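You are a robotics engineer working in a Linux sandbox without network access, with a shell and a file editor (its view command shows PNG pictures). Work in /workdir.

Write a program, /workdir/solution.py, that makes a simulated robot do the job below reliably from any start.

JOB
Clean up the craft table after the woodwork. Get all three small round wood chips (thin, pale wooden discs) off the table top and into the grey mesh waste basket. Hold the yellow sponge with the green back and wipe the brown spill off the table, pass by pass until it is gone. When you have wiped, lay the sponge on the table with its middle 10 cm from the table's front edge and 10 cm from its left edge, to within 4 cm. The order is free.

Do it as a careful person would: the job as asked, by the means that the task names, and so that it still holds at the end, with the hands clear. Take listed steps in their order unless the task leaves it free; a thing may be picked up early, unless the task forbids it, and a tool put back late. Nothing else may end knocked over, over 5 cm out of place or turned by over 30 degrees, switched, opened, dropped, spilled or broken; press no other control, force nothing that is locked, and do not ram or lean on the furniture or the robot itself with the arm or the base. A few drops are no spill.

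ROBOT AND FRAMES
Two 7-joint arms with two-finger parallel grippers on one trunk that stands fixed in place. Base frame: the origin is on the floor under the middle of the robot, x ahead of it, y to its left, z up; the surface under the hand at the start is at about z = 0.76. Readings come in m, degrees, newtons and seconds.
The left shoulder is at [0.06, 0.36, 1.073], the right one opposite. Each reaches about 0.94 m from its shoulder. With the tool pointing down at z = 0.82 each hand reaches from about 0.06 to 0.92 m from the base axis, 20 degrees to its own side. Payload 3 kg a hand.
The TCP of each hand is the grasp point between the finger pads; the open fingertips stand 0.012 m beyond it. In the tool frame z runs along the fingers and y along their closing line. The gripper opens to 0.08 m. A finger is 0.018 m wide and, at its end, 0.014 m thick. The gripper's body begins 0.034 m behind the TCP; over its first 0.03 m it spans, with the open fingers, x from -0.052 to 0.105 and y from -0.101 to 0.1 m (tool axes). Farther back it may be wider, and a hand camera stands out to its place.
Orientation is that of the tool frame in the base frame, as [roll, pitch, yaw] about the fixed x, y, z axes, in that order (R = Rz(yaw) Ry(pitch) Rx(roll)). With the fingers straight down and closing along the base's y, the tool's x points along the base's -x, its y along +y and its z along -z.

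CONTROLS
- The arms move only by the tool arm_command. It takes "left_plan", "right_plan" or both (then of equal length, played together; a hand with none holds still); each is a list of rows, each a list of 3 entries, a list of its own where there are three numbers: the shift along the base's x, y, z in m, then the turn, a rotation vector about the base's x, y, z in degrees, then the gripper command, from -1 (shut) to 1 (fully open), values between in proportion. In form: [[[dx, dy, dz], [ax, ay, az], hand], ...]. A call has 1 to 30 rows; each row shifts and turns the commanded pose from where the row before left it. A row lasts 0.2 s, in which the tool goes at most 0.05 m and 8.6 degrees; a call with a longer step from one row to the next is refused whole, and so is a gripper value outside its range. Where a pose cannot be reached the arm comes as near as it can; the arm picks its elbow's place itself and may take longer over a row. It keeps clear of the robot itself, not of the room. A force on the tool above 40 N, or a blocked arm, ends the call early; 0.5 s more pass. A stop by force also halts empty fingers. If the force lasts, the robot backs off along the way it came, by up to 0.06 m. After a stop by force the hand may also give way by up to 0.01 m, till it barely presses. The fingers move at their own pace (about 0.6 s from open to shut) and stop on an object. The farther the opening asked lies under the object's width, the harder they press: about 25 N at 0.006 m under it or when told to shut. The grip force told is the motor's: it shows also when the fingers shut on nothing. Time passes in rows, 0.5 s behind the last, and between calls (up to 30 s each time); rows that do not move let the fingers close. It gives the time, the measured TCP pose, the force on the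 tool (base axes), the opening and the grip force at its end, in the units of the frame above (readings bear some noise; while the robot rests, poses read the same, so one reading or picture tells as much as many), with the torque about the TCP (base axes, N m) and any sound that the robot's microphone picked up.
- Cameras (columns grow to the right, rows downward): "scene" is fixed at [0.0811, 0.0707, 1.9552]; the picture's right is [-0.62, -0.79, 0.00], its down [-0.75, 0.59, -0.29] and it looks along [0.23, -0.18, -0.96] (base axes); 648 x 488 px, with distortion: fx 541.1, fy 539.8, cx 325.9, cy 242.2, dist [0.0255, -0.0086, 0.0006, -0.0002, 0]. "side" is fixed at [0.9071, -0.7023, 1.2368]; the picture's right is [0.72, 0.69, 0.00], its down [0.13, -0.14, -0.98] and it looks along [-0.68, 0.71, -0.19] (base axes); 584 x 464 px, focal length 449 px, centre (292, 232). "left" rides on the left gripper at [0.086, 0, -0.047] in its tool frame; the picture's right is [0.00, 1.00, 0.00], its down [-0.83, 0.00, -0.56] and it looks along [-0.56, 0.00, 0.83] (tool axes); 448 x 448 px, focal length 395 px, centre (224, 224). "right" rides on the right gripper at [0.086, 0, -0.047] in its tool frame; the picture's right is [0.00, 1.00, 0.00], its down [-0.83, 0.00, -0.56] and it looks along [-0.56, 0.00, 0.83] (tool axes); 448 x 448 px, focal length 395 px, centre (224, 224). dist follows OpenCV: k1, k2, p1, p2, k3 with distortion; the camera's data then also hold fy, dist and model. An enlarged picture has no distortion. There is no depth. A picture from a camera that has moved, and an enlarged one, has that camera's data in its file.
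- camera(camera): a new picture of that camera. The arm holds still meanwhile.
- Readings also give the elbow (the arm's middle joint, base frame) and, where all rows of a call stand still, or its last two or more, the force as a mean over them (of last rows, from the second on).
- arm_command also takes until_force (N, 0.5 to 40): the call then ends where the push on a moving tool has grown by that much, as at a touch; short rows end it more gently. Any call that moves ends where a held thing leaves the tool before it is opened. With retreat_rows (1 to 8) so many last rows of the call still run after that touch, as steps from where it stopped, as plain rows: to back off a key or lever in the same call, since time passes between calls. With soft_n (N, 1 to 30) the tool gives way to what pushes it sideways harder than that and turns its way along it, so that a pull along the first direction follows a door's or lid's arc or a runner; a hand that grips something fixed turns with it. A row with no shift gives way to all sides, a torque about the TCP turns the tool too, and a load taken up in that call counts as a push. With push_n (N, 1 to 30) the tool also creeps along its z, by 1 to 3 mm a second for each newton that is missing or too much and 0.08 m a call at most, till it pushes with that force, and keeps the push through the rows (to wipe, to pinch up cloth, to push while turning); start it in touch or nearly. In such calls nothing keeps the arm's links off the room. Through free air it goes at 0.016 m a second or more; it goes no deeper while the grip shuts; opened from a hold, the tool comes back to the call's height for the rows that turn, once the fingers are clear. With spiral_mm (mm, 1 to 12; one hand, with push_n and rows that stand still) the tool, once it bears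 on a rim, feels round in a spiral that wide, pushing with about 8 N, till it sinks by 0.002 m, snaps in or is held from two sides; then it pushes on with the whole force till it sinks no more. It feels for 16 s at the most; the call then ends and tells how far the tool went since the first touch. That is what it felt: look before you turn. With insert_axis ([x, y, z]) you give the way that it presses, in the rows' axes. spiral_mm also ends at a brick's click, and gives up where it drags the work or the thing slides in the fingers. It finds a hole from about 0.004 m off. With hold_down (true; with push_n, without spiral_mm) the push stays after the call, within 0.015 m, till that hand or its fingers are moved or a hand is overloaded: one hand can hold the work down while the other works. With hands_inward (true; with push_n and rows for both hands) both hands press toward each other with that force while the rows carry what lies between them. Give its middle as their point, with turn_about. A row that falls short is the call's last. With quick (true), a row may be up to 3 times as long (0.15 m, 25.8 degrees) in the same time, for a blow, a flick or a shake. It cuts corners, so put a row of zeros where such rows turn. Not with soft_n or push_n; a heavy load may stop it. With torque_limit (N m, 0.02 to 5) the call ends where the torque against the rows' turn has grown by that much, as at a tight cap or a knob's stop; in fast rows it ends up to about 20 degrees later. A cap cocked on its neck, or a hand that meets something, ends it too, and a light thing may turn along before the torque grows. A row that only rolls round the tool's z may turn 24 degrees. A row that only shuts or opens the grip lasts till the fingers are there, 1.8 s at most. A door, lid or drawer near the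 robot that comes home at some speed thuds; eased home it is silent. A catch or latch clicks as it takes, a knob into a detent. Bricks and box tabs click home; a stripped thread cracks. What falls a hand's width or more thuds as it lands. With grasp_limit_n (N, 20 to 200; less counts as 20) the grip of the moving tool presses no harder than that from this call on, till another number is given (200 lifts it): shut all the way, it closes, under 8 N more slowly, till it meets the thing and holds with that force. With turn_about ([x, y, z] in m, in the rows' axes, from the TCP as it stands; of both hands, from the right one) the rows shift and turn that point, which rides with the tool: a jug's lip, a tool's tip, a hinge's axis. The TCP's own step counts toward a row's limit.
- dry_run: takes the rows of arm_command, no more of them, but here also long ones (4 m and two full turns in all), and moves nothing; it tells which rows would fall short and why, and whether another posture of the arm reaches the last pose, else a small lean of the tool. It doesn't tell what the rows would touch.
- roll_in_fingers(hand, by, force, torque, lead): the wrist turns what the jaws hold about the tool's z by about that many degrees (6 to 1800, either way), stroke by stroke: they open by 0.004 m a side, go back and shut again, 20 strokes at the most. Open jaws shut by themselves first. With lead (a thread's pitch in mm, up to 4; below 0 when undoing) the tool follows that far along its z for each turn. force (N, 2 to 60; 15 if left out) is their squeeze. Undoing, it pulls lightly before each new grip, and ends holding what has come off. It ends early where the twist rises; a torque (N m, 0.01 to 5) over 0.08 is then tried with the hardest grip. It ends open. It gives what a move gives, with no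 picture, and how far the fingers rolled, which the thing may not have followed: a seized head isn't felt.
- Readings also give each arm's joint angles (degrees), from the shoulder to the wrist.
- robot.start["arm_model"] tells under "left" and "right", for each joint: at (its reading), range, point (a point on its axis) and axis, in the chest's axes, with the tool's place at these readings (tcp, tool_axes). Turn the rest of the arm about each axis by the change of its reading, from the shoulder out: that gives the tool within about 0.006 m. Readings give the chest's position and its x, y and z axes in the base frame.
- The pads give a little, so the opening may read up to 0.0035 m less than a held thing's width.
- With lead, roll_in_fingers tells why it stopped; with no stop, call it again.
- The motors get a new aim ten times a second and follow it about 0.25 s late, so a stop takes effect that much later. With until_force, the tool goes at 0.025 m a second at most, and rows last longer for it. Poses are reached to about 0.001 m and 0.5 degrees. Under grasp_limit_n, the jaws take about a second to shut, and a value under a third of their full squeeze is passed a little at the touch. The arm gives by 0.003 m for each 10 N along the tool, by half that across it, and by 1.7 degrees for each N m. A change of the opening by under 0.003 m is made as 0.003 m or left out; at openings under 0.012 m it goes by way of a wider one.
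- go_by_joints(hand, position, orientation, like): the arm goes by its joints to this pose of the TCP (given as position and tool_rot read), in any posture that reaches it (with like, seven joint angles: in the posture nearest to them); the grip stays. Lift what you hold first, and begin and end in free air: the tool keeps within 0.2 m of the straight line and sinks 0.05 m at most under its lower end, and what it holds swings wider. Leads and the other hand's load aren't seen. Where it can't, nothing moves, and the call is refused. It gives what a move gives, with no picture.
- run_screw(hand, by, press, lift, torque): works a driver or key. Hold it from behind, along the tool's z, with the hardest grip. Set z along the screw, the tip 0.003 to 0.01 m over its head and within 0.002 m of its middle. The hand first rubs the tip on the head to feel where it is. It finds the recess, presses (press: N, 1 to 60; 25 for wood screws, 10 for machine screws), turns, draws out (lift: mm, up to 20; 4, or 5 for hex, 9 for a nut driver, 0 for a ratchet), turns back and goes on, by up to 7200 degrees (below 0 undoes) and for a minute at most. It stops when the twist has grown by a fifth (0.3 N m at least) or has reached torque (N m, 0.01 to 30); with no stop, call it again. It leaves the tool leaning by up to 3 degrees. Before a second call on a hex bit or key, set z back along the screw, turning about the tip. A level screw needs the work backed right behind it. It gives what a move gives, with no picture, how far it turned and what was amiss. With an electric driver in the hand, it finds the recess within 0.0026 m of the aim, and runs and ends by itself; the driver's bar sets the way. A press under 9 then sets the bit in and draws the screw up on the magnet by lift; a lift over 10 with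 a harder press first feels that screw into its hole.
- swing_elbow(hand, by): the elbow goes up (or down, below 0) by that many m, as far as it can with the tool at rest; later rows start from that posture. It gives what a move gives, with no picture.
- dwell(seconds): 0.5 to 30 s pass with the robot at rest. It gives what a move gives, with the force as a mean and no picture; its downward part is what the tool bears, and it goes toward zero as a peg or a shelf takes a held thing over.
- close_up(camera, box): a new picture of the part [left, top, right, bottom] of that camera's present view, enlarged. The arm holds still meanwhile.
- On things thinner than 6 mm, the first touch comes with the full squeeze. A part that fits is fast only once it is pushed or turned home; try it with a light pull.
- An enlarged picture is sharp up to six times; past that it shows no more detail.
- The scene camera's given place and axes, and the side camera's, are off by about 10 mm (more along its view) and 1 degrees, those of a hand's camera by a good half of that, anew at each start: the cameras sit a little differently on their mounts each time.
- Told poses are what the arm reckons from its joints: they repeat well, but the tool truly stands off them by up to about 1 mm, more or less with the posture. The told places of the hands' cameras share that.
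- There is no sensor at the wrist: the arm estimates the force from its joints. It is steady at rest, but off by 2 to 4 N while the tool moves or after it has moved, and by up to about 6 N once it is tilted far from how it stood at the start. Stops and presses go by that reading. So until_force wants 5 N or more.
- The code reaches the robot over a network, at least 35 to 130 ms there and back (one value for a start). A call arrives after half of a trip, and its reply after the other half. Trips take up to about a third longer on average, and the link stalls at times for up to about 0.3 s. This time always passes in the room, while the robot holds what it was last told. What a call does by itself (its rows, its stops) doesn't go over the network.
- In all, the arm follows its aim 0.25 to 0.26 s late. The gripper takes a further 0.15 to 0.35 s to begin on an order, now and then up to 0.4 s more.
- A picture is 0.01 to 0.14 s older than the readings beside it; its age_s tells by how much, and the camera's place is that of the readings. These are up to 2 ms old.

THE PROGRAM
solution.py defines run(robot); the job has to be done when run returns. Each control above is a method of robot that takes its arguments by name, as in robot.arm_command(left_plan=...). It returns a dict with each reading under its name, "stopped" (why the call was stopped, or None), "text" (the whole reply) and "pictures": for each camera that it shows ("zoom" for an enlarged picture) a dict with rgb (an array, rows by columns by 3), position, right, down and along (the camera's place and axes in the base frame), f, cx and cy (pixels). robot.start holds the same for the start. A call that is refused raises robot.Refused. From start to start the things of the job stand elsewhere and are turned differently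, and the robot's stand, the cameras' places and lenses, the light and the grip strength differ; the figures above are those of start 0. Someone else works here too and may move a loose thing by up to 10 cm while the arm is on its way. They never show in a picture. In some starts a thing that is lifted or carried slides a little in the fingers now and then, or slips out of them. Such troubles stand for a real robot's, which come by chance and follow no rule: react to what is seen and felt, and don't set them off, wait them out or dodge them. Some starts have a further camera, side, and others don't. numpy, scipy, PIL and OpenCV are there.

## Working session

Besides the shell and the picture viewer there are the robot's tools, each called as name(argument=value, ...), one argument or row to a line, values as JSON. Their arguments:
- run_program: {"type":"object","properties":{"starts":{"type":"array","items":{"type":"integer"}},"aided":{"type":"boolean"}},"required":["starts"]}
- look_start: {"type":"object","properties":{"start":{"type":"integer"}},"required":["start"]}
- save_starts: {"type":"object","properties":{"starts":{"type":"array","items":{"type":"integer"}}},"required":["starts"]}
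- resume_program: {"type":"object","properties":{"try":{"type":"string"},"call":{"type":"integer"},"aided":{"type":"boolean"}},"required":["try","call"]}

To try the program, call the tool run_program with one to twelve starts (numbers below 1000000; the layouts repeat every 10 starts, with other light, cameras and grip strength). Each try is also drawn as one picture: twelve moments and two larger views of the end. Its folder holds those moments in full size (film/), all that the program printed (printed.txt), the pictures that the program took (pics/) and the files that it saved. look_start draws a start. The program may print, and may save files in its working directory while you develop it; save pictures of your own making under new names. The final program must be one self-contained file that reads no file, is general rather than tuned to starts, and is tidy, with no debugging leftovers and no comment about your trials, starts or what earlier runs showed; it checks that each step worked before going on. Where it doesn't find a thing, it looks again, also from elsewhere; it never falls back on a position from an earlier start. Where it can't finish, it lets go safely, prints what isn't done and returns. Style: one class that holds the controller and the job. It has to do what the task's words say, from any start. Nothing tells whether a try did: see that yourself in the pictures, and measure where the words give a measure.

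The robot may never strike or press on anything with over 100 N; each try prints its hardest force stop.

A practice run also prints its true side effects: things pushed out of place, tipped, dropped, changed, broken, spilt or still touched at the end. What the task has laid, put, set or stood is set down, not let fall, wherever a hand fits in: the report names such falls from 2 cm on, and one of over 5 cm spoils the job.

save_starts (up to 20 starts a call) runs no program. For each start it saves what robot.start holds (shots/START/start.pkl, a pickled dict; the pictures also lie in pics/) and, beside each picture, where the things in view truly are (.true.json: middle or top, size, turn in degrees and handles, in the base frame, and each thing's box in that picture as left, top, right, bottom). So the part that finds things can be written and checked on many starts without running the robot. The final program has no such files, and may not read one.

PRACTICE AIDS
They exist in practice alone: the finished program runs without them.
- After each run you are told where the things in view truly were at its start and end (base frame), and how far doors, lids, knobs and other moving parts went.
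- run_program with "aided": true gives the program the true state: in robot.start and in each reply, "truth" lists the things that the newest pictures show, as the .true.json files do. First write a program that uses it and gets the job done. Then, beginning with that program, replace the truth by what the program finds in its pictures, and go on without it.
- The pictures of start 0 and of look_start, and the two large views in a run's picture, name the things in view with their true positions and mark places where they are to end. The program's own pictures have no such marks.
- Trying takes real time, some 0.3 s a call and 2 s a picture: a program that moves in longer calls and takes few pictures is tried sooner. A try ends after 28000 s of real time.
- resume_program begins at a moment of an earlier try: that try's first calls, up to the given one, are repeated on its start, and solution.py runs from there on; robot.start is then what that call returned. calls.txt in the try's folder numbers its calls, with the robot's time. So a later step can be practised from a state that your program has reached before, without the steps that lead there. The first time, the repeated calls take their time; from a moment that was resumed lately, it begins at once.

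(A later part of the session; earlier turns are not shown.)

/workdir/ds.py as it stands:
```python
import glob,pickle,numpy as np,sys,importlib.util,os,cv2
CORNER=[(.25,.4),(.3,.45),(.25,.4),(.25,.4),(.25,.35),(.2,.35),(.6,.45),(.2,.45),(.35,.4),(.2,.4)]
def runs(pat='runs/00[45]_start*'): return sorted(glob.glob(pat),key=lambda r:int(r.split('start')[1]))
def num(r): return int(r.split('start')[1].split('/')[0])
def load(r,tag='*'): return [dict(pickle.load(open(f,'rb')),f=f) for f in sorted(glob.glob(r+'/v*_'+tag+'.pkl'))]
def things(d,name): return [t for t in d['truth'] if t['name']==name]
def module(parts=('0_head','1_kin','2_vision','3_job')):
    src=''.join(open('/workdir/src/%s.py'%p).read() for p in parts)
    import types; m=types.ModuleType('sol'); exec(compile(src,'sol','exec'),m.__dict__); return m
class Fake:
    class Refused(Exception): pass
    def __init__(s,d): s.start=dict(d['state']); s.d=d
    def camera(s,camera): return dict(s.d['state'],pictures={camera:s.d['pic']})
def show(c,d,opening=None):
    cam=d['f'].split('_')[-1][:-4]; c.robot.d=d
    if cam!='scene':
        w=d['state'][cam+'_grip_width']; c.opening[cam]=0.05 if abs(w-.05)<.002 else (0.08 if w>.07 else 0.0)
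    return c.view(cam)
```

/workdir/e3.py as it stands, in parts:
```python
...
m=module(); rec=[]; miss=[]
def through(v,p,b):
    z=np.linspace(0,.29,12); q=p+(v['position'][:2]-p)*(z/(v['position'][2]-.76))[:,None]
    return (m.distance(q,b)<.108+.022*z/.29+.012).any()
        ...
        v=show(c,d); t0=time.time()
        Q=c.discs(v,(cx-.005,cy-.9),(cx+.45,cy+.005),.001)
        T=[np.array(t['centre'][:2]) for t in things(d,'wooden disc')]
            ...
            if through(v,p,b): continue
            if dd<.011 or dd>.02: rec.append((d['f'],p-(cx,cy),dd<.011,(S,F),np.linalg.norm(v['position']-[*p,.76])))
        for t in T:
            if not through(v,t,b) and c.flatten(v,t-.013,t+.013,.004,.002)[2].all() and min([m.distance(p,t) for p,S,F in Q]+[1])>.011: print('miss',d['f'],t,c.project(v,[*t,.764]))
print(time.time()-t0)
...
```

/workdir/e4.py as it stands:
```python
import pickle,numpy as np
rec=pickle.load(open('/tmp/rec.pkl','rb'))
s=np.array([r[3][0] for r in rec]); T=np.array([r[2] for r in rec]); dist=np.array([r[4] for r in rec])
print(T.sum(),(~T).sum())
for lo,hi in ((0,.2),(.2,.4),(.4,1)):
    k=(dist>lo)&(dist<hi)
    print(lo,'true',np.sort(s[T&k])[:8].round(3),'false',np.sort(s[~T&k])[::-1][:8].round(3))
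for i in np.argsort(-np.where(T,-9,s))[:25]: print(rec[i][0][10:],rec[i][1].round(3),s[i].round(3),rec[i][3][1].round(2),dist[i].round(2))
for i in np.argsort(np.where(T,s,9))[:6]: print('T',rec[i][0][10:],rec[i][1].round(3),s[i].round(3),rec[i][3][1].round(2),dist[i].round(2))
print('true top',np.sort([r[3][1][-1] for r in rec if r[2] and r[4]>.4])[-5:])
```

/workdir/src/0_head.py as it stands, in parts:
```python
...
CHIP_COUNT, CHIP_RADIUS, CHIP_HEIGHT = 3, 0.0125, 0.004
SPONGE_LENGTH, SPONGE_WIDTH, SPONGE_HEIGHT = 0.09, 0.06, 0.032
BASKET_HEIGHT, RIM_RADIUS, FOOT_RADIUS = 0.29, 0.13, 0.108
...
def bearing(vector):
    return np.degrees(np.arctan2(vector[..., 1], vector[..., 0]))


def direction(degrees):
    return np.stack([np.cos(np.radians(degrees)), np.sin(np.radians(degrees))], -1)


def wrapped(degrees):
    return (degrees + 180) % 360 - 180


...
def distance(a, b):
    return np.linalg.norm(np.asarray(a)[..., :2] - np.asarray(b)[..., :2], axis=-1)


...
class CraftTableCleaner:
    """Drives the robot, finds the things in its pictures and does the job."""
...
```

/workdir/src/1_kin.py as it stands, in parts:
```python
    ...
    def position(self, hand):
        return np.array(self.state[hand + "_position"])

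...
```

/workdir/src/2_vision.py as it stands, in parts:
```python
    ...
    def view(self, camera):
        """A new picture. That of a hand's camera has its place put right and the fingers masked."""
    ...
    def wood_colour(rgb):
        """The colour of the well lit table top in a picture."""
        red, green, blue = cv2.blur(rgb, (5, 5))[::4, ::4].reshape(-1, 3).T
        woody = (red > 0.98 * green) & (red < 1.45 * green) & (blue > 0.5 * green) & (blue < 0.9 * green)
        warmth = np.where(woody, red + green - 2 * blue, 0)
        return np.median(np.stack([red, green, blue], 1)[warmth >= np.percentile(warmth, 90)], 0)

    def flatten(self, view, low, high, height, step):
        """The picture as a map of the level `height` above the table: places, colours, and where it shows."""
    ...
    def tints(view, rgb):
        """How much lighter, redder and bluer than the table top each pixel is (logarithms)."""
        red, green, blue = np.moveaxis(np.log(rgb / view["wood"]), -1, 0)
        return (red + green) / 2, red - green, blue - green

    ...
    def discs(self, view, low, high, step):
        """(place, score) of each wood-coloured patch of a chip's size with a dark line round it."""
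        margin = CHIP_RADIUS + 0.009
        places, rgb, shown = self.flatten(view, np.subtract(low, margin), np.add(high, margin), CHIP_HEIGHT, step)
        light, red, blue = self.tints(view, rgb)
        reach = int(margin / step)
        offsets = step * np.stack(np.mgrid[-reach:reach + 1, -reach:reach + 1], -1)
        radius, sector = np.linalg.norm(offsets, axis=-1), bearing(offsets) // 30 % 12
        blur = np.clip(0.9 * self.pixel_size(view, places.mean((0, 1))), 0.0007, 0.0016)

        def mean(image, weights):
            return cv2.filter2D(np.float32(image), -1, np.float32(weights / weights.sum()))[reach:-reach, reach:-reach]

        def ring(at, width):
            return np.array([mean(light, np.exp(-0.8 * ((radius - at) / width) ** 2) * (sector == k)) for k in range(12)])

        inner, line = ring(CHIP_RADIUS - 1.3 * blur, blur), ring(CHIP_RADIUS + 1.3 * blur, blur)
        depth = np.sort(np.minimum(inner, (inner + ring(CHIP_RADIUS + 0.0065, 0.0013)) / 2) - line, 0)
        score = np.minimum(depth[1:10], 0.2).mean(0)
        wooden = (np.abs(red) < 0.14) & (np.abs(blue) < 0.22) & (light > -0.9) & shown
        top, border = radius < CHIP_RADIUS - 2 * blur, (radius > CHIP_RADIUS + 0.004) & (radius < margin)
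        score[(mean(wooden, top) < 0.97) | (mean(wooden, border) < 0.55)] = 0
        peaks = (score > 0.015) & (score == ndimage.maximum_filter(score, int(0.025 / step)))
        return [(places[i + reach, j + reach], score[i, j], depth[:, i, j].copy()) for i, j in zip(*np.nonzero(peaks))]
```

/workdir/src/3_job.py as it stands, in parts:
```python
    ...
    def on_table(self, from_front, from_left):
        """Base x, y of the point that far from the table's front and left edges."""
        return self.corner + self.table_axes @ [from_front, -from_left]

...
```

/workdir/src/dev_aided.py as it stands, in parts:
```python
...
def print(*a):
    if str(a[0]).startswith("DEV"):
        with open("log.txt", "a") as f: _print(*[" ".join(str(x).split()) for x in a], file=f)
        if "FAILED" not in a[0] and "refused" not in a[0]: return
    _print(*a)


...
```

```bash
cd /workdir; python - <<'EOF'
s=open('src/2_vision.py').read()
a=s.index("        def ring(at, width):"); b=s.index("        peaks = (score > 0.015)")
s=s[:a]+'''        def ring(image, at, width):
            return np.array([mean(image, np.exp(-0.8 * ((radius - at) / width) ** 2) * (sector == k)) for k in range(12)])

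        wooden = (np.abs(red) < 0.14) & (np.abs(blue) < 0.22) & (light > -0.9) & shown
        labels = ndimage.label(~wooden | (light < ndimage.grey_closing(light, int(0.012 / step)) - 0.3))[0]
        extent = np.array([0] + [max(span.stop - span.start for span in box) for box in ndimage.find_objects(labels)])
        inner, line = ring(light, CHIP_RADIUS - 1.3 * blur, blur), ring(light, CHIP_RADIUS + 1.3 * blur, blur)
        depth = np.minimum(inner, (inner + ring(light, CHIP_RADIUS + 0.0065, 0.0013)) / 2) - line
        if blur > 0.001:
            depth[ring(extent[labels] * step > 0.04, CHIP_RADIUS + 1.3 * blur, 1.5 * blur) > 0.08] = 0
        depth = np.sort(depth, 0)
        score = np.minimum(depth[1:10], 0.2).mean(0)
        top, border = radius < CHIP_RADIUS - 2 * blur, (radius > CHIP_RADIUS + 0.004) & (radius < margin)
        score[(mean(wooden, top) < 0.97) | (mean(wooden, border) < 0.55)] = 0
'''+s[b:]
open('src/2_vision.py','w').write(s)
s=open('e3.py').read()
s=s.replace("Q=c.discs(v,(cx-.005,cy-.9),(cx+.45,cy+.005),.001)","""Q=c.discs(v,(cx-.005,cy-.9),(cx+.45,cy+.005),.0013) if 'chip' not in d['f'] else c.discs(v,c.position('left')[:2]-.08,c.position('left')[:2]+.08,.0005)""")
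s=s.replace("if not through(v,t,b) and","if ('chip' not in d['f'] or m.distance(t,c.position('left'))<.07) and not through(v,t,b) and")
s=s.replace("np.linalg.norm(v['position']-[*p,.76])))","np.linalg.norm(v['position']-[*p,.76]),dd))")
open('e3.py','w').write(s)
EOF
time python e3.py; cat >> e4.py <<'EOF'
dd=np.array([r[5] for r in rec])
for lo,hi in ((0,.16),(.16,.4),(.4,1)):
    k=(dist>lo)&(dist<hi)&T; print(lo,np.percentile(dd[k],[50,90,100]).round(4))
EOF
python e4.py
```

```text
0.5112385749816895
184 152
0 true [0.06  0.066 0.079 0.079 0.08  0.081 0.082 0.083] false [0.021 0.02  0.018 0.017 0.016 0.016 0.016 0.015]
0.2 true [0.032 0.092 0.095 0.102 0.104 0.109 0.11  0.11 ] false [0.023 0.02  0.02  0.019 0.017 0.016 0.015]
0.4 true [0.03  0.036 0.037 0.038 0.039 0.039 0.041 0.042] false [0.048 0.047 0.046 0.044 0.041 0.04  0.036 0.035]
tart5/v04_survey_left.pkl [ 0.012 -0.012] 0.048 [-0.03 -0.01 -0.01 -0.   -0.    0.    0.03  0.12  0.14  0.17  0.17  0.18] 0.54
tart2/v04_survey_left.pkl [ 0.006 -0.012] 0.047 [-0.04 -0.03 -0.01 -0.01 -0.    0.03  0.04  0.13  0.13  0.14  0.15  0.15] 0.54
tart1/v04_survey_left.pkl [ 0.015 -0.014] 0.046 [-0.03 -0.02  0.    0.    0.01  0.01  0.01  0.14  0.14  0.14  0.17  0.22] 0.54
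tart3/v04_survey_left.pkl [ 0.005 -0.01 ] 0.044 [-0.02 -0.01 -0.   -0.   -0.    0.    0.05  0.12  0.12  0.13  0.13  0.15] 0.54
tart4/v21_spill_left.pkl [ 0.011 -0.014] 0.041 [-0.03 -0.02 -0.02 -0.    0.    0.01  0.03  0.1   0.13  0.14  0.14  0.15] 0.51
tart6/v04_survey_left.pkl [ 0.011 -0.426] 0.04 [-0.04 -0.03 -0.01 -0.01 -0.    0.01  0.02  0.07  0.12  0.2   0.22  0.25] 0.55
tart18/v04_survey_left.pkl [ 0.013 -0.015] 0.036 [-0.02 -0.02 -0.02 -0.01 -0.01 -0.    0.01  0.08  0.14  0.15  0.15  0.19] 0.54
tart17/v04_survey_left.pkl [ 0.012 -0.022] 0.035 [-0.03 -0.01  0.    0.    0.    0.01  0.04  0.08  0.09  0.1   0.1   0.13] 0.54
tart9/v04_survey_left.pkl [ 0.018 -0.009] 0.035 [-0.03 -0.03 -0.02 -0.   -0.    0.    0.01  0.07  0.14  0.14  0.16  0.18] 0.54
tart6/v25_end_left.pkl [ 0.014 -0.017] 0.035 [-0.04 -0.02 -0.01 -0.01 -0.   -0.    0.    0.11  0.11  0.13  0.15  0.16] 0.51
tart13/v04_survey_left.pkl [ 0.009 -0.013] 0.035 [-0.02 -0.02 -0.01 -0.    0.    0.01  0.02  0.08  0.11  0.11  0.13  0.16] 0.53
tart6/v21_spill_left.pkl [ 0.014 -0.017] 0.034 [-0.04 -0.02 -0.02 -0.   -0.    0.    0.    0.11  0.12  0.12  0.14  0.15] 0.51
tart8/v21_spill_left.pkl [ 0.011 -0.012] 0.034 [-0.02 -0.01 -0.   -0.   -0.    0.01  0.06  0.06  0.09  0.09  0.1   0.13] 0.51
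tart15/v04_survey_left.pkl [ 0.011 -0.01 ] 0.034 [-0.02 -0.02 -0.02 -0.01 -0.    0.    0.05  0.09  0.09  0.13  0.14  0.17] 0.54
tart8/v04_survey_left.pkl [ 0.011 -0.013] 0.033 [-0.05 -0.04 -0.02 -0.02  0.    0.    0.01  0.06  0.14  0.16  0.16  0.18] 0.54
tart2/v21_spill_left.pkl [ 0.007 -0.012] 0.031 [-0.02 -0.01 -0.01 -0.    0.    0.02  0.02  0.06  0.09  0.11  0.11  0.14] 0.51
tart8/v25_end_left.pkl [ 0.01  -0.012] 0.031 [-0.02 -0.01 -0.    0.    0.    0.05  0.05  0.05  0.06  0.07  0.09  0.12] 0.51
tart4/v25_end_left.pkl [ 0.01  -0.014] 0.031 [-0.01 -0.01 -0.    0.    0.    0.01  0.03  0.07  0.07  0.1   0.11  0.15] 0.51
tart18/v21_spill_left.pkl [ 0.011 -0.015] 0.031 [-0.08 -0.01 -0.01 -0.01 -0.    0.01  0.02  0.09  0.09  0.09  0.14  0.15] 0.51
tart4/v04_survey_left.pkl [ 0.011 -0.014] 0.031 [-0.04 -0.03 -0.03 -0.02 -0.    0.    0.01  0.11  0.11  0.13  0.15  0.15] 0.54
tart0/v04_survey_left.pkl [ 0.014 -0.013] 0.03 [-0.03 -0.01 -0.01 -0.01 -0.01 -0.    0.    0.09  0.1   0.12  0.13  0.13] 0.54
tart7/v04_survey_left.pkl [ 0.011 -0.014] 0.03 [-0.02 -0.01 -0.01  0.    0.01  0.03  0.04  0.05  0.07  0.09  0.09  0.15] 0.53
tart6/v05_survey_left.pkl [ 0.007 -0.43 ] 0.029 [-0.05 -0.04 -0.02 -0.01 -0.    0.    0.04  0.07  0.11  0.11  0.17  0.23] 0.51
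tart13/v29_end_left.pkl [ 0.007 -0.014] 0.029 [-0.05 -0.02  0.    0.    0.    0.    0.02  0.06  0.07  0.11  0.11  0.13] 0.5
tart0/v24_end_left.pkl [ 0.012 -0.013] 0.029 [-0.01 -0.01 -0.01 -0.01  0.    0.    0.01  0.08  0.09  0.1   0.1   0.1 ] 0.51
T tart9/v04_survey_left.pkl [ 0.197 -0.485] 0.03 [-0.04  0.    0.    0.    0.    0.02  0.02  0.03  0.1   0.11  0.16  0.18] 0.59
T tart18/v12_chip_left.pkl [ 0.257 -0.554] 0.032 [-0.2  -0.09 -0.02  0.    0.01  0.02  0.03  0.04  0.14  0.16  0.35  0.4 ] 0.24
T tart18/v05_survey_left.pkl [ 0.258 -0.556] 0.036 [-0.02 -0.01 -0.01  0.01  0.02  0.03  0.03  0.06  0.08  0.11  0.13  0.14] 0.56
T tart18/v05_survey_left.pkl [ 0.05  -0.418] 0.037 [-0.    0.01  0.02  0.03  0.04  0.05  0.05  0.05  0.05  0.06  0.06  0.07] 0.5
T tart13/v05_survey_left.pkl [ 0.222 -0.428] 0.038 [-0.01 -0.01  0.01  0.01  0.02  0.05  0.05  0.06  0.07  0.08  0.08  0.09] 0.51
T tart0/v05_survey_left.pkl [ 0.256 -0.487] 0.039 [-0.03 -0.01  0.    0.01  0.01  0.03  0.06  0.07  0.07  0.11  0.11  0.12] 0.54
true top [0.31627768 0.31929964 0.4035404  0.4254006  0.4813108 ]
0 [0.0007 0.0013 0.0019]
0.16 [0.0008 0.0022 0.0027]
0.4 [0.003  0.006  0.0098]
real	1m28.091s
user	1m26.611s
sys	0m1.767s
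```

```bash
cd /workdir; python - <<'EOF'
s=open('src/2_vision.py').read()
a=s.index("        inner, line = ring("); b=s.index("        depth = np.sort(depth, 0)")
s=s[:a]+'''        inner, line, outer = (ring(light, CHIP_RADIUS + out, width)
                              for out, width in ((-1.3 * blur, blur), (1.3 * blur, blur), (0.0065, 0.0013)))
        depth = np.minimum(inner, (inner + outer) / 2) - line
        if blur > 0.001:
            foreign = ring(extent[labels] * step > 0.04, CHIP_RADIUS + 1.3 * blur, 1.5 * blur) > 0.08
            depth[foreign | (outer < inner - 0.18)] = 0
'''+s[b:]
open('src/2_vision.py','w').write(s)
EOF
time python e3.py; python e4.py | cut -c1-150 | sed -n '1,12p;30,40p'
```

```text
0.5423460006713867
184 52
0 true [0.06  0.066 0.079 0.079 0.08  0.081 0.082 0.083] false [0.021 0.02  0.018 0.017 0.016 0.016 0.016 0.015]
0.2 true [0.032 0.092 0.095 0.102 0.104 0.109 0.11  0.11 ] false [0.023 0.02  0.02  0.019 0.017 0.016 0.015]
0.4 true [0.03  0.036 0.037 0.038 0.039 0.039 0.041 0.042] false [0.024 0.023 0.023 0.022 0.021 0.021 0.019 0.019]
tart6/v26_end_left.pkl [ 0.449 -0.578] 0.024 [-0.04 -0.01 -0.01 -0.   -0.   -0.    0.05  0.06  0.06  0.07  0.09  0.09] 0.8
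tart17/v25_end_left.pkl [-0.001  0.005] 0.023 [-0.02 -0.02 -0.    0.    0.01  0.02  0.03  0.04  0.06  0.07  0.1   0.15] 0.53
tart1/v07_chip_left.pkl [ 0.293 -0.345] 0.023 [-0.35 -0.   -0.   -0.    0.    0.    0.    0.01  0.01  0.19  0.21  0.39] 0.23
tart9/v26_end_left.pkl [-0.006 -0.815] 0.023 [-0.07 -0.03 -0.01 -0.01  0.02  0.02  0.02  0.06  0.06  0.08  0.11  0.12] 0.6
tart6/v04_survey_left.pkl [ 0.01  -0.014] 0.022 [-0.03 -0.01  0.    0.    0.02  0.03  0.04  0.04  0.04  0.04  0.05  0.06] 0.54
tart17/v21_spill_left.pkl [ 0.01  -0.021] 0.021 [-0.03 -0.02  0.    0.01  0.02  0.03  0.03  0.04  0.04  0.05  0.06  0.1 ] 0.52
tart9/v04_survey_left.pkl [ 0.347 -0.234] 0.021 [-0.03 -0.02 -0.01  0.    0.01  0.02  0.03  0.03  0.04  0.09  0.1   0.13] 0.58
tart6/v13_chip_left.pkl [ 0.011 -0.425] 0.021 [-0.11 -0.08 -0.01 -0.   -0.    0.    0.    0.09  0.09  0.1   0.14  0.18] 0.12
T tart9/v04_survey_left.pkl [ 0.197 -0.485] 0.03 [-0.04  0.    0.    0.    0.    0.02  0.02  0.03  0.1   0.11  0.16  0.18] 0.59
T tart18/v12_chip_left.pkl [ 0.257 -0.554] 0.032 [-0.2  -0.09 -0.02  0.    0.01  0.02  0.03  0.04  0.14  0.16  0.35  0.4 ] 0.24
T tart18/v05_survey_left.pkl [ 0.258 -0.556] 0.036 [-0.02 -0.01 -0.01  0.01  0.02  0.03  0.03  0.06  0.08  0.11  0.13  0.14] 0.56
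T tart18/v05_survey_left.pkl [ 0.05  -0.418] 0.037 [-0.    0.01  0.02  0.03  0.04  0.05  0.05  0.05  0.05  0.06  0.06  0.07] 0.5
T tart13/v05_survey_left.pkl [ 0.222 -0.428] 0.038 [-0.01 -0.01  0.01  0.01  0.02  0.05  0.05  0.06  0.07  0.08  0.08  0.09] 0.51
T tart0/v05_survey_left.pkl [ 0.256 -0.487] 0.039 [-0.03 -0.01  0.    0.01  0.01  0.03  0.06  0.07  0.07  0.11  0.11  0.12] 0.54
true top [0.31627768 0.31929964 0.4035404  0.4254006  0.4813108 ]
0 [0.0007 0.0013 0.0019]
0.16 [0.0008 0.0022 0.0027]
0.4 [0.003  0.006  0.0098]
real	1m23.976s
user	1m22.535s
sys	0m1.899s
```

```bash
cd /workdir; python - <<'EOF'
s=open('src/2_vision.py').read()
s=s.replace("        depth = np.sort(depth, 0)\n        score = np.minimum(depth[1:10], 0.2).mean(0)\n","        score = np.minimum(np.sort(depth, 0)[1:10], 0.2).mean(0)\n")
s=s.replace("score[i, j], depth[:, i, j].copy())","score[i, j])").replace("score > 0.015","score > 0.02")
s+='''
    # ---------------------------------------------------------------- finding table and basket

    def table_in(self, view):
        """The table's front left corner and its axes (inward from the front edge, to the left), or None."""
        step = 0.002
        places, rgb, shown = self.flatten(view, (0.05, -0.3), (1.1, 0.9), 0, step)
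        warmth = cv2.GaussianBlur(rgb, (0, 0), 0.8) @ [1, 1, -2] / (view["wood"] @ [1, 1, -2])
        labels, count = ndimage.label(ndimage.binary_opening(shown & (warmth > 0.68), np.ones((7, 7))))
        if count == 0:
            return None
        top = labels == 1 + np.argmax(np.bincount(labels.ravel())[1:])
        inside = ndimage.binary_erosion(shown, iterations=3)
        rows, columns = np.nonzero(top.any(1))[0], np.nonzero(top.any(0))[0]
        front = np.argmax(top, 0)[columns], columns
        left = rows, top.shape[1] - 1 - np.argmax(top[:, ::-1], 1)[rows]
        front, left = places[front][inside[front]], places[left][inside[left]]
        if min(len(front), len(left)) < 60:
            return None
        fits = []
        for angle in np.arange(-15, 15.1, 0.25):
            axes = np.stack([direction(angle), direction(angle + 90)], 1)
            offsets, support = [], []
            for along in (front @ axes[:, 0], left @ axes[:, 1]):
                close = np.abs(along[:, None] - along) < 0.003
                offsets.append(along[close[np.argmax(close.sum(1))]].mean())
                support.append(np.sum(np.maximum(0, 1 - np.abs(along - offsets[-1]) / 0.006)))
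            fits.append((sum(support), min(support), axes @ offsets, axes))
        _, least, corner, axes = max(fits, key=lambda fit: fit[0])
        return (corner, axes) if least * step > 0.1 else None

    def basket_in(self, view):
        """Where the basket's grey bottom and, above it, its rim fit a picture best; None if they do not."""
        step, reach = 0.003, 55
        radius = step * np.hypot(*np.mgrid[-reach:reach + 1, -reach:reach + 1])

        def ring(at, width):
            weights = np.float32(np.exp(-0.5 * ((radius - at) / width) ** 2))
            return weights / weights.sum()

        def evidence(height, kernel):
            places, rgb, shown = self.flatten(view, (0.0, -1.0), (1.2, 0.6), height, step)
            light, red, blue = self.tints(view, rgb)
            grey = np.clip((blue - red) / 0.3, 0, 1) * np.clip((light + 1.5) / 0.4, 0, 1)
            return places, cv2.filter2D(np.float32(np.where(shown, grey, 0.2)), -1, kernel)

        bottom = (ring(0.03, 0.02) + ring(0.065, 0.015) + ring(0.095, 0.006)) / 3 - ring(0.135, 0.008)
        rim = ring(RIM_RADIUS - 0.003, 0.002) - (ring(RIM_RADIUS - 0.016, 0.003) + ring(RIM_RADIUS + 0.01, 0.003)) / 2
        places, bottom = evidence(0.015, bottom)
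        rim = evidence(BASKET_HEIGHT - 0.003, rim)[1]
        best = np.unravel_index(np.argmax(np.maximum(rim, 0) * np.maximum(bottom, 0)), rim.shape)
        return places[best], rim[best], bottom[best]

    # ---------------------------------------------------------------- finding sponge and spill

    def sponge_in(self, view):
        """The middle of the sponge's green back and the bearing of its long side, or None."""
        step = 0.001
        places, rgb, shown = self.flatten(view, *self.work_area(), SPONGE_HEIGHT, step)
        light, red, blue = self.tints(view, cv2.GaussianBlur(rgb, (0, 0), 1))
        labels = ndimage.label(ndimage.binary_opening(shown & (red < -0.5) & (blue < 0.3), np.ones((7, 7))))[0]
        out = []
        for label, box in enumerate(ndimage.find_objects(labels), 1):
            patch = labels[box] == label
            middle, sides, angle = cv2.minAreaRect(np.float32(1000 * places[box][patch]))
            if patch.sum() > 1500:
                out.append((np.array(middle) / 1000, np.sort(sides), angle + 90 * (sides[1] > sides[0]), patch.sum() / np.prod(sides),
                            [np.percentile(t[box][patch], [5, 50, 95]) for t in (light, red, blue)]))
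        return out

    def work_area(self, depth=0.45):
        corners = np.array([self.on_table(x, y) for x in (-0.005, depth) for y in (-0.005, 0.95)])
        return corners.min(0), corners.max(0)
'''
open('src/2_vision.py','w').write(s)
EOF
cat > e5.py <<'EOF'
from ds import *
m=module(); 
for r in runs():
    D=load(r,'chip_left'); c=m.CraftTableCleaner(Fake(D[0]))
    for d in D: show(c,d)
    cor=np.array(CORNER[num(r)%10]); out=[]
    for d in load(r,'first_left')+load(r,'survey_left')[:1]+load(r,'spill_left')+load(r,'end_left')[:1]:
        t=c.table_in(show(c,d)); out.append('None' if t is None else '%s %.1f'%(((t[0]-cor)*1000).round(),m.bearing(t[1][:,0])))
    print(num(r),' | '.join(out))
for r in runs():
    D=load(r,'chip_left'); c=m.CraftTableCleaner(Fake(D[0]))
    for d in D: show(c,d)
    b=np.array(things(load(r,'basket_right')[0],'waste paper basket')[0]['centre'][:2]); out=[]
    for d in load(r,'first_right')+load(r,'first_scene')+load(r,'survey_left')+load(r,'basket_right')[:4]+load(r,'end_left')[1:]:
        p,a,bb=c.basket_in(show(c,d)); out.append('%4d %4d %.2f %.2f'%(*((p-b)*1000),a,bb))
    print('%2d'%num(r),'|'.join(out))
EOF
time python e5.py
```

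```text
0 [4. 0.] 0.0 | [4. 0.] 0.0 | [ 3. -0.] 0.0 | [ 2. -1.] 0.2
1 [ 7. -2.] 0.0 | [ 5. -2.] 0.2 | [ 4. -2.] 0.5 | [ 6. -2.] 0.0
2 [-3. -0.] 0.0 | [-2.  0.] 0.0 | [-1. -0.] 0.0 | [-1. -0.] 0.0
3 [-6.  1.] 0.5 | [-3.  2.] 0.2 | [-3.  0.] 0.5 | [-2.  1.] 0.2
4 [-0. -3.] 0.2 | [ 0. -2.] 0.2 | [ 0. -2.] 0.2 | [ 0. -2.] 0.2
5 None | [3. 1.] -0.5 | [ 3. -1.] -0.5 | [ 2. -1.] -0.5
6 [-2. -6.] -0.2 | [ 2. -4.] 0.0 | [ 5. -3.] -0.5 | [ 4. -4.] -0.2
7 None | [ 2. -2.] 0.2 | [ 1. -3.] 0.2 | [-0. -3.] 0.5
8 [-1.  0.] -0.2 | [1. 0.] -0.2 | [ 0. -0.] 0.0 | [ 0. -0.] 0.0
9 [9. 7.] -1.0 | [8. 4.] -0.8 | [6. 4.] -0.8 | [6. 4.] -0.8
13 [-3. -2.] 0.2 | [-1. -2.] 0.0 | [-2. -1.] 0.2 | [-2. -2.] 0.2
15 None | [1. 1.] -0.5 | [1. 0.] -0.2 | [2. 0.] -0.2
17 [  3. -12.] -0.2 | [  3. -10.] -0.2 | [  1. -10.] 0.0 | [  2. -10.] 0.0
18 [ 0. -2.] 0.0 | [ 3. -2.] -0.2 | [ 0. -2.] 0.2 | [ 0. -3.] 0.2
19 [-3. -3.] 0.5 | [-3. -3.] 0.8 | [-6. -4.] 1.0 | [-5. -2.] 0.8
 0    9   -4 0.39 0.67|   9    7 0.47 0.75|  90  535 0.05 0.20|   3   -1 0.11 0.70|   6   -1 0.41 0.70|   6   -1 0.39 0.70|   6    1 0.38 0.68|   6   -1 0.44 0.69|   3   -1 0.53 0.68
 1    4    8 0.55 0.68|   1   14 0.55 0.74| 159  359 0.04 0.17| 208  314 0.04 0.31|   4    8 0.54 0.69|   4    8 0.51 0.69|   4    8 0.51 0.67|   4    8 0.51 0.68|   1    0 0.20 0.63
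 2    9    1 0.46 0.65|   9   13 0.39 0.71| 162  322 0.04 0.23|   0    4 0.08 0.63|   9    4 0.48 0.69|   9    1 0.41 0.68|   9    4 0.47 0.67|   9    4 0.46 0.67|   0   -1 0.17 0.63
 3   11   -5 0.51 0.73|  -4   21 0.46 0.74| 137  291 0.04 0.23|   2    0 0.09 0.75|  11   -5 0.49 0.75|  11   -5 0.42 0.71|  11   -5 0.47 0.75|  11   -2 0.41 0.74|   2    3 0.49 0.67
 4    3    1 0.51 0.69|   6   -7 0.46 0.83|  84  520 0.05 0.19|   3   -1 0.10 0.73|   3    1 0.49 0.67|   0    1 0.45 0.65|   3    1 0.50 0.67|   3    1 0.52 0.66|   0   -1 0.17 0.63
 5    1   -2 0.39 0.64|  -2    3 0.52 0.76| 156  453 0.04 0.22|-212  408 0.05 0.31|   4    3 0.39 0.70|   4    3 0.38 0.71|   4    3 0.39 0.69|   4    6 0.36 0.71|  -2    0 0.46 0.72
 6   15    7 0.31 0.77|  -6   -1 0.57 0.72|  57  586 0.06 0.19|  -9    4 0.06 0.60|  12    1 0.38 0.74|   9    1 0.40 0.75|  12    1 0.39 0.73|   9   -1 0.41 0.73|   0   -1 0.47 0.68
 7   -3   -2 0.38 0.73|   6   12 0.48 0.82| 158  312 0.04 0.38|   3    3 0.08 0.66|  -6    0 0.39 0.77|  -6    0 0.37 0.79|  -6    0 0.39 0.75|  -6    0 0.40 0.77|   0    0 0.46 0.62
 8   -1  -12 0.39 0.66| -10    5 0.44 0.68| 137  368 0.05 0.38|  -1    5 0.02 0.73|  -1  -12 0.40 0.66|  -1   -9 0.35 0.70|  -1   -9 0.35 0.65|  -1   -9 0.34 0.68|   2    2 0.42 0.70
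 9   -6    1 0.46 0.70|  -3    4 0.50 0.79| 174  478 0.04 0.23|-216  352 0.05 0.41|  -9    4 0.47 0.73|  -9    4 0.48 0.73|  -9    1 0.51 0.71|  -9    4 0.46 0.71|   0   -1 0.51 0.78
13    5    3 0.46 0.72|  -1   18 0.43 0.72| -22  498 0.07 0.21|  -1    0 0.08 0.73|   2    3 0.44 0.74|   2    6 0.42 0.76|   2    6 0.37 0.72|   2    3 0.45 0.74|  -1    3 0.51 0.64
15   10   -2 0.39 0.66|  10    6 0.32 0.69| 156  450 0.05 0.19|-218  411 0.05 0.32|  10    3 0.50 0.74|  10    3 0.45 0.72|  10    3 0.46 0.73|  10    3 0.48 0.71|  -2    0 0.43 0.70
17    0   -2 0.47 0.76|  -9   -8 0.53 0.78| 155  306 0.03 0.30|  -6    0 0.07 0.66|   0   -2 0.46 0.77|   0   -2 0.48 0.77|   0    0 0.42 0.77|   0    0 0.46 0.79|  -3   -2 0.43 0.59
18   -1    5 0.57 0.64| -10   -9 0.60 0.82| 149  404 0.07 0.28| 155  356 0.04 0.38|  -1    5 0.58 0.64|  -1    5 0.53 0.67|  -1    5 0.47 0.62|  -1    5 0.53 0.66|   2    2 0.40 0.70
19    0   -1 0.48 0.73|  -3   25 0.36 0.68|  15  694 0.07 0.17|-216  358 0.05 0.40|   3   -1 0.49 0.74|   3    1 0.48 0.73|   3   -1 0.51 0.73|   3   -1 0.47 0.71|   0    4 0.39 0.78
real	0m15.123s
user	0m13.589s
sys	0m2.340s
```

```bash
cd /workdir; grep -h "DEV plan" runs/005_start{0,1,2,3,5,8,9}/log.txt runs/004*/log.txt | sed -E "s/.*left (\[[^]]*\]).*'lean': np.float64\(([^)]*)\).*'margin': np.float64\(([^)]*)\).*/\1 \2 \3/" | tr '\n' ';'; cat > e6.py <<'EOF'
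from ds import *
m=module(); S=[];G=[]
for r in runs():
    D=load(r,'chip_left'); c=m.CraftTableCleaner(Fake(D[0]))
    for d in D: show(c,d)
    c.corner=np.array(CORNER[num(r)%10]); line=[]
    for d in load(r,'first_left')+load(r,'first_scene')+load(r,'survey_left')[:1]+load(r,'spill_left')+load(r,'sponge_left')+load(r,'end_left')[:1]:
        t=things(d,'sponge')
        if not t: continue
        t=t[0]; cc=np.array(t['corners']); e=max(cc[1]-cc[0],cc[2]-cc[1],key=lambda v:np.linalg.norm(v[:2]))
        for p,sides,ang,fill,tt in c.sponge_in(show(c,d)):
            if m.distance(p,t['centre'])<.03:
                S.append(np.r_[tt[0],tt[1],tt[2]]); line.append('%3d %3d %2d %2d %3d %.2f'%(*((p-t['centre'][:2])*1000),*sides,m.wrapped(2*(ang-m.bearing(e)))/2,fill))
            elif sides[1]>60 and sides[0]>35: G.append(np.r_[tt[0],tt[1],tt[2],sides,fill])
    print('%2d'%num(r),'|'.join(line))
np.set_printoptions(precision=2,suppress=True,linewidth=200)
print(np.percentile(S,[0,5,50,95,100],axis=0)); G=np.array(G); print(np.percentile(G,[0,5,50,95,100],axis=0))
EOF
time python e6.py
```

```text
[0.485 0.004] 0.0 0.074;[ 0.392 -0.042] 0.0 0.051;[ 0.503 -0.086] 4.0 0.05;[0.542 0.124] 0.0 0.1;[ 0.329 -0.004] 0.0 0.1;[ 0.503 -0.012] 0.0 0.05;[0.262 0.128] -5.0 0.1;[0.457 0.002] 0.0 0.075;[ 0.436 -0.074] 4.0 0.051;[0.269 0.186] -15.0 0.1;[ 0.475 -0.03 ] 0.0 0.05;[ 0.382 -0.034] 4.0 0.053;[ 0.297 -0.046] 0.0 0.1;[ 0.307 -0.137] 0.0 0.1;[ 0.267 -0.176] 0.0 0.1;[ 0.401 -0.017] 0.0 0.1;[ 0.529 -0.115] 4.0 0.057;[ 0.609 -0.154] 8.0 0.041;[0.394 0.115] 0.0 0.1;[ 0.223 -0.011] 0.0 0.1;[ 0.398 -0.089] 0.0 0.1; 0   2   0 59 89   0 0.99| -3  21 61 90   0 0.99|  1   0 59 89   0 1.02|  0   0 59 88   0 1.01|  1   0 60 90   0 1.02|  1   0 59 90   0 1.00|  0  -1 59 88   0 0.99
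 1   4  -1 61 91   0 0.98| -5  17 61 91   1 0.97|  3  -1 62 91   0 0.99|  2   0 61 91   0 0.99|  0   0 61 92   0 0.98|  0   1 61 92   0 0.98|  2   0 60 89   0 1.02
 2  -4   1 60 90   0 0.98|  0   4 60 89   0 0.98| -4   1 61 91   0 0.98| -3   0 61 91   0 0.98| -1   0 62 91   0 0.98| -1   0 62 91   0 0.98| -3   0 59 89   0 1.02
 3  -5   2 60 90   0 0.98|  0  21 60 90   0 0.98| -4   2 60 90   0 0.99| -3   1 60 90   0 0.98|  0   0 61 91   0 0.99| -1   0 61 90   0 0.99| -2   1 59 88   0 1.02
 4  -1   0 60 89   0 0.98|  1   6 61 92   0 0.97| -1   0 60 90   0 0.98| -1  -1 60 90   0 0.98|  0   0 61 91   0 0.99| -1   0 60 90   0 0.98|  0  -2 59 88   0 1.01
 5   0   1 61 90  -1 0.99|  1   8 60 88   0 0.98|  0  -1 60 92   0 0.99| -8  -2 61 75  -2 1.01|  0   0 61 92   0 0.99|  0   0 61 91  -1 0.99|  0  -1 61 91   0 0.99
 6   0  -4 63 91   0 0.98|-12  -3 60 89   0 0.97|  0  -2 62 91   0 0.98|  0  -3 62 91   0 0.98| -1   0 61 92   0 0.98| -1   1 61 91  -1 0.98|  1  -3 60 90   0 1.01
 7   1   0 61 91   0 0.98|  7  13 60 90   0 0.97|  0   1 61 91   0 0.98|  0   1 61 91   0 0.98|  0   2 61 91   0 0.98|  0   2 61 89   0 0.99|  0  -1 60 90   0 0.99
 8  -3   1 59 90   0 0.98| -9   1 59 89   0 0.96| -3   1 60 90   0 0.98| -1   0 60 91   0 0.96|  0   0 61 91   0 0.98| -1   1 60 90   0 0.92|  0  -1 59 88   0 1.01
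 9   5   3 60 90  -1 0.98| -7   0 59 88   0 0.98|  4   1 59 91  -1 0.98|  2   1 60 91  -1 0.98|  0   1 61 92   0 0.98|  0   0 61 91  -1 0.98|  2   2 60 90   0 0.99
13  -2   0 59 89   0 0.98|  5  18 61 91   0 0.97| -2   0 59 89   0 0.99| -2   0 60 89   0 0.98| -1   0 61 91   0 0.99| -2   0 61 90   0 0.98| -2  -1 60 89   0 0.99
15  -1   0 58 88   0 0.98|  6   6 60 91   0 0.98| -2  -1 59 89   0 0.99| -1  -1 59 89  -1 0.83|  0   0 61 91   0 0.99|  0   0 61 91   0 0.99|  0   0 59 89  -1 0.99
17   0  -9 60 91   0 0.98| -5 -14 58 87   0 0.95|  0  -7 61 92   0 0.97| -1  -5 60 92   0 0.88|  0   0 61 90   0 0.98|  0   0 61 90   0 0.99|  0  -6 60 89  -1 1.00
18   0   0 58 89   0 0.97| -7 -10 59 90   0 0.96|  0   0 59 90   0 0.98|  0   0 59 90   0 0.98|  0   0 60 90   0 0.98|  0   0 60 91   0 0.94|  0  -2 57 87   0 1.02
19  -3  -1 59 90   0 0.98| -6  10 59 89   0 0.89| -4   0 59 89   0 0.98| -5   0 60 90   0 0.98| -1   0 61 91   0 0.99| -3  -1 61 86   0 0.98| -4   0 60 88   0 1.00
[[-1.74 -1.47 -1.27 -0.94 -0.79 -0.64 -0.29 -0.23 -0.15]
 [-1.57 -1.42 -1.23 -0.89 -0.77 -0.63 -0.26 -0.2  -0.13]
 [-1.31 -1.21 -1.09 -0.82 -0.73 -0.6  -0.22 -0.17 -0.11]
 [-1.15 -1.06 -0.97 -0.76 -0.69 -0.56 -0.18 -0.14 -0.07]
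 [-1.12 -1.03 -0.93 -0.74 -0.63 -0.53 -0.16 -0.12 -0.03]]
[[ -1.16  -1.08  -1.02  -0.78  -0.69  -0.59  -0.05  -0.     0.02  41.19  62.65   0.51]
 [ -1.13  -1.06  -0.98  -0.77  -0.68  -0.58  -0.04   0.     0.02  45.45  78.33   0.55]
 [ -1.08  -1.01  -0.94  -0.73  -0.66  -0.57  -0.01   0.02   0.04  51.43  95.26   0.94]
 [ -1.03  -0.95  -0.88  -0.7   -0.63  -0.55   0.02   0.04   0.06  53.18  99.18   0.95]
 [ -1.    -0.94  -0.87  -0.68  -0.62  -0.54   0.02   0.04   0.06  53.65 100.49   0.95]]grep: runs/004*/log.txt: No such file or directory

real	0m8.206s
user	0m7.595s
sys	0m1.143s
```

```bash
cd /workdir; ls runs/003_start0/*.pkl; cat > e7.py <<'EOF'
from ds import *
m=module(); ims=[]
def tile(c,v):
    P,rgb,sh=c.flatten(v,c.on_table(-.01,.42),c.on_table(.25,.02),0,.001)
    l,r,b=c.tints(v,cv2.GaussianBlur(rgb,(0,0),1.2))
    br=r-b; br=br-np.median(br[sh])
    im=np.clip(128+br*600,0,255).astype(np.uint8)*sh
    return np.hstack([rgb[:260,:400,::-1].clip(0,255).astype(np.uint8),cv2.cvtColor(im[:260,:400].astype(np.uint8),cv2.COLOR_GRAY2BGR)])
for f in sorted(glob.glob('runs/003_start0/*.pkl'))[-6:]:
    d=pickle.load(open(f,'rb')); d['f']=f; 
    if 'state' not in d: print(d.keys()); 
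    D=load('runs/005_start0','chip_left'); c=m.CraftTableCleaner(Fake(D[0])); c.corner=np.array(CORNER[0])
    v=dict(d['pic']); v['rgb']=np.float32(v['rgb'])+1; v['basis']=np.array([v['right'],v['down'],v['along']]); v['clear']=np.ones(v['rgb'].shape[:2],np.float32); v['wood']=c.wood_colour(v['rgb'])
    ims.append(tile(c,v))
for n,tag in ((2,'spill'),(13,'spill'),(8,'end'),(9,'end'),(15,'end'),(17,'end')):
    r='runs/005_start%d'%n; D=load(r,'chip_left'); c=m.CraftTableCleaner(Fake(D[0])); c.corner=np.array(CORNER[n%10])
    for d in D: show(c,d)
    ims.append(tile(c,show(c,load(r,tag+'_left')[0])))
cv2.imwrite('m.png',np.vstack([np.hstack(ims[i:i+2]) for i in range(0,12,2)]))
EOF
python e7.py
```

```text
runs/003_start0/00_sponge_left.pkl
runs/003_start0/01_before_right.pkl
runs/003_start0/02_press_side.pkl
runs/003_start0/03_mid_side.pkl
runs/003_start0/04_mid_left.pkl
runs/003_start0/05_after_right.pkl
runs/003_start0/06_after_right.pkl
runs/003_start0/07_after_right.pkl
runs/003_start0/08_after_right.pkl
runs/003_start0/09_end_left.pkl
runs/003_start0/10_end_left.pkl
```

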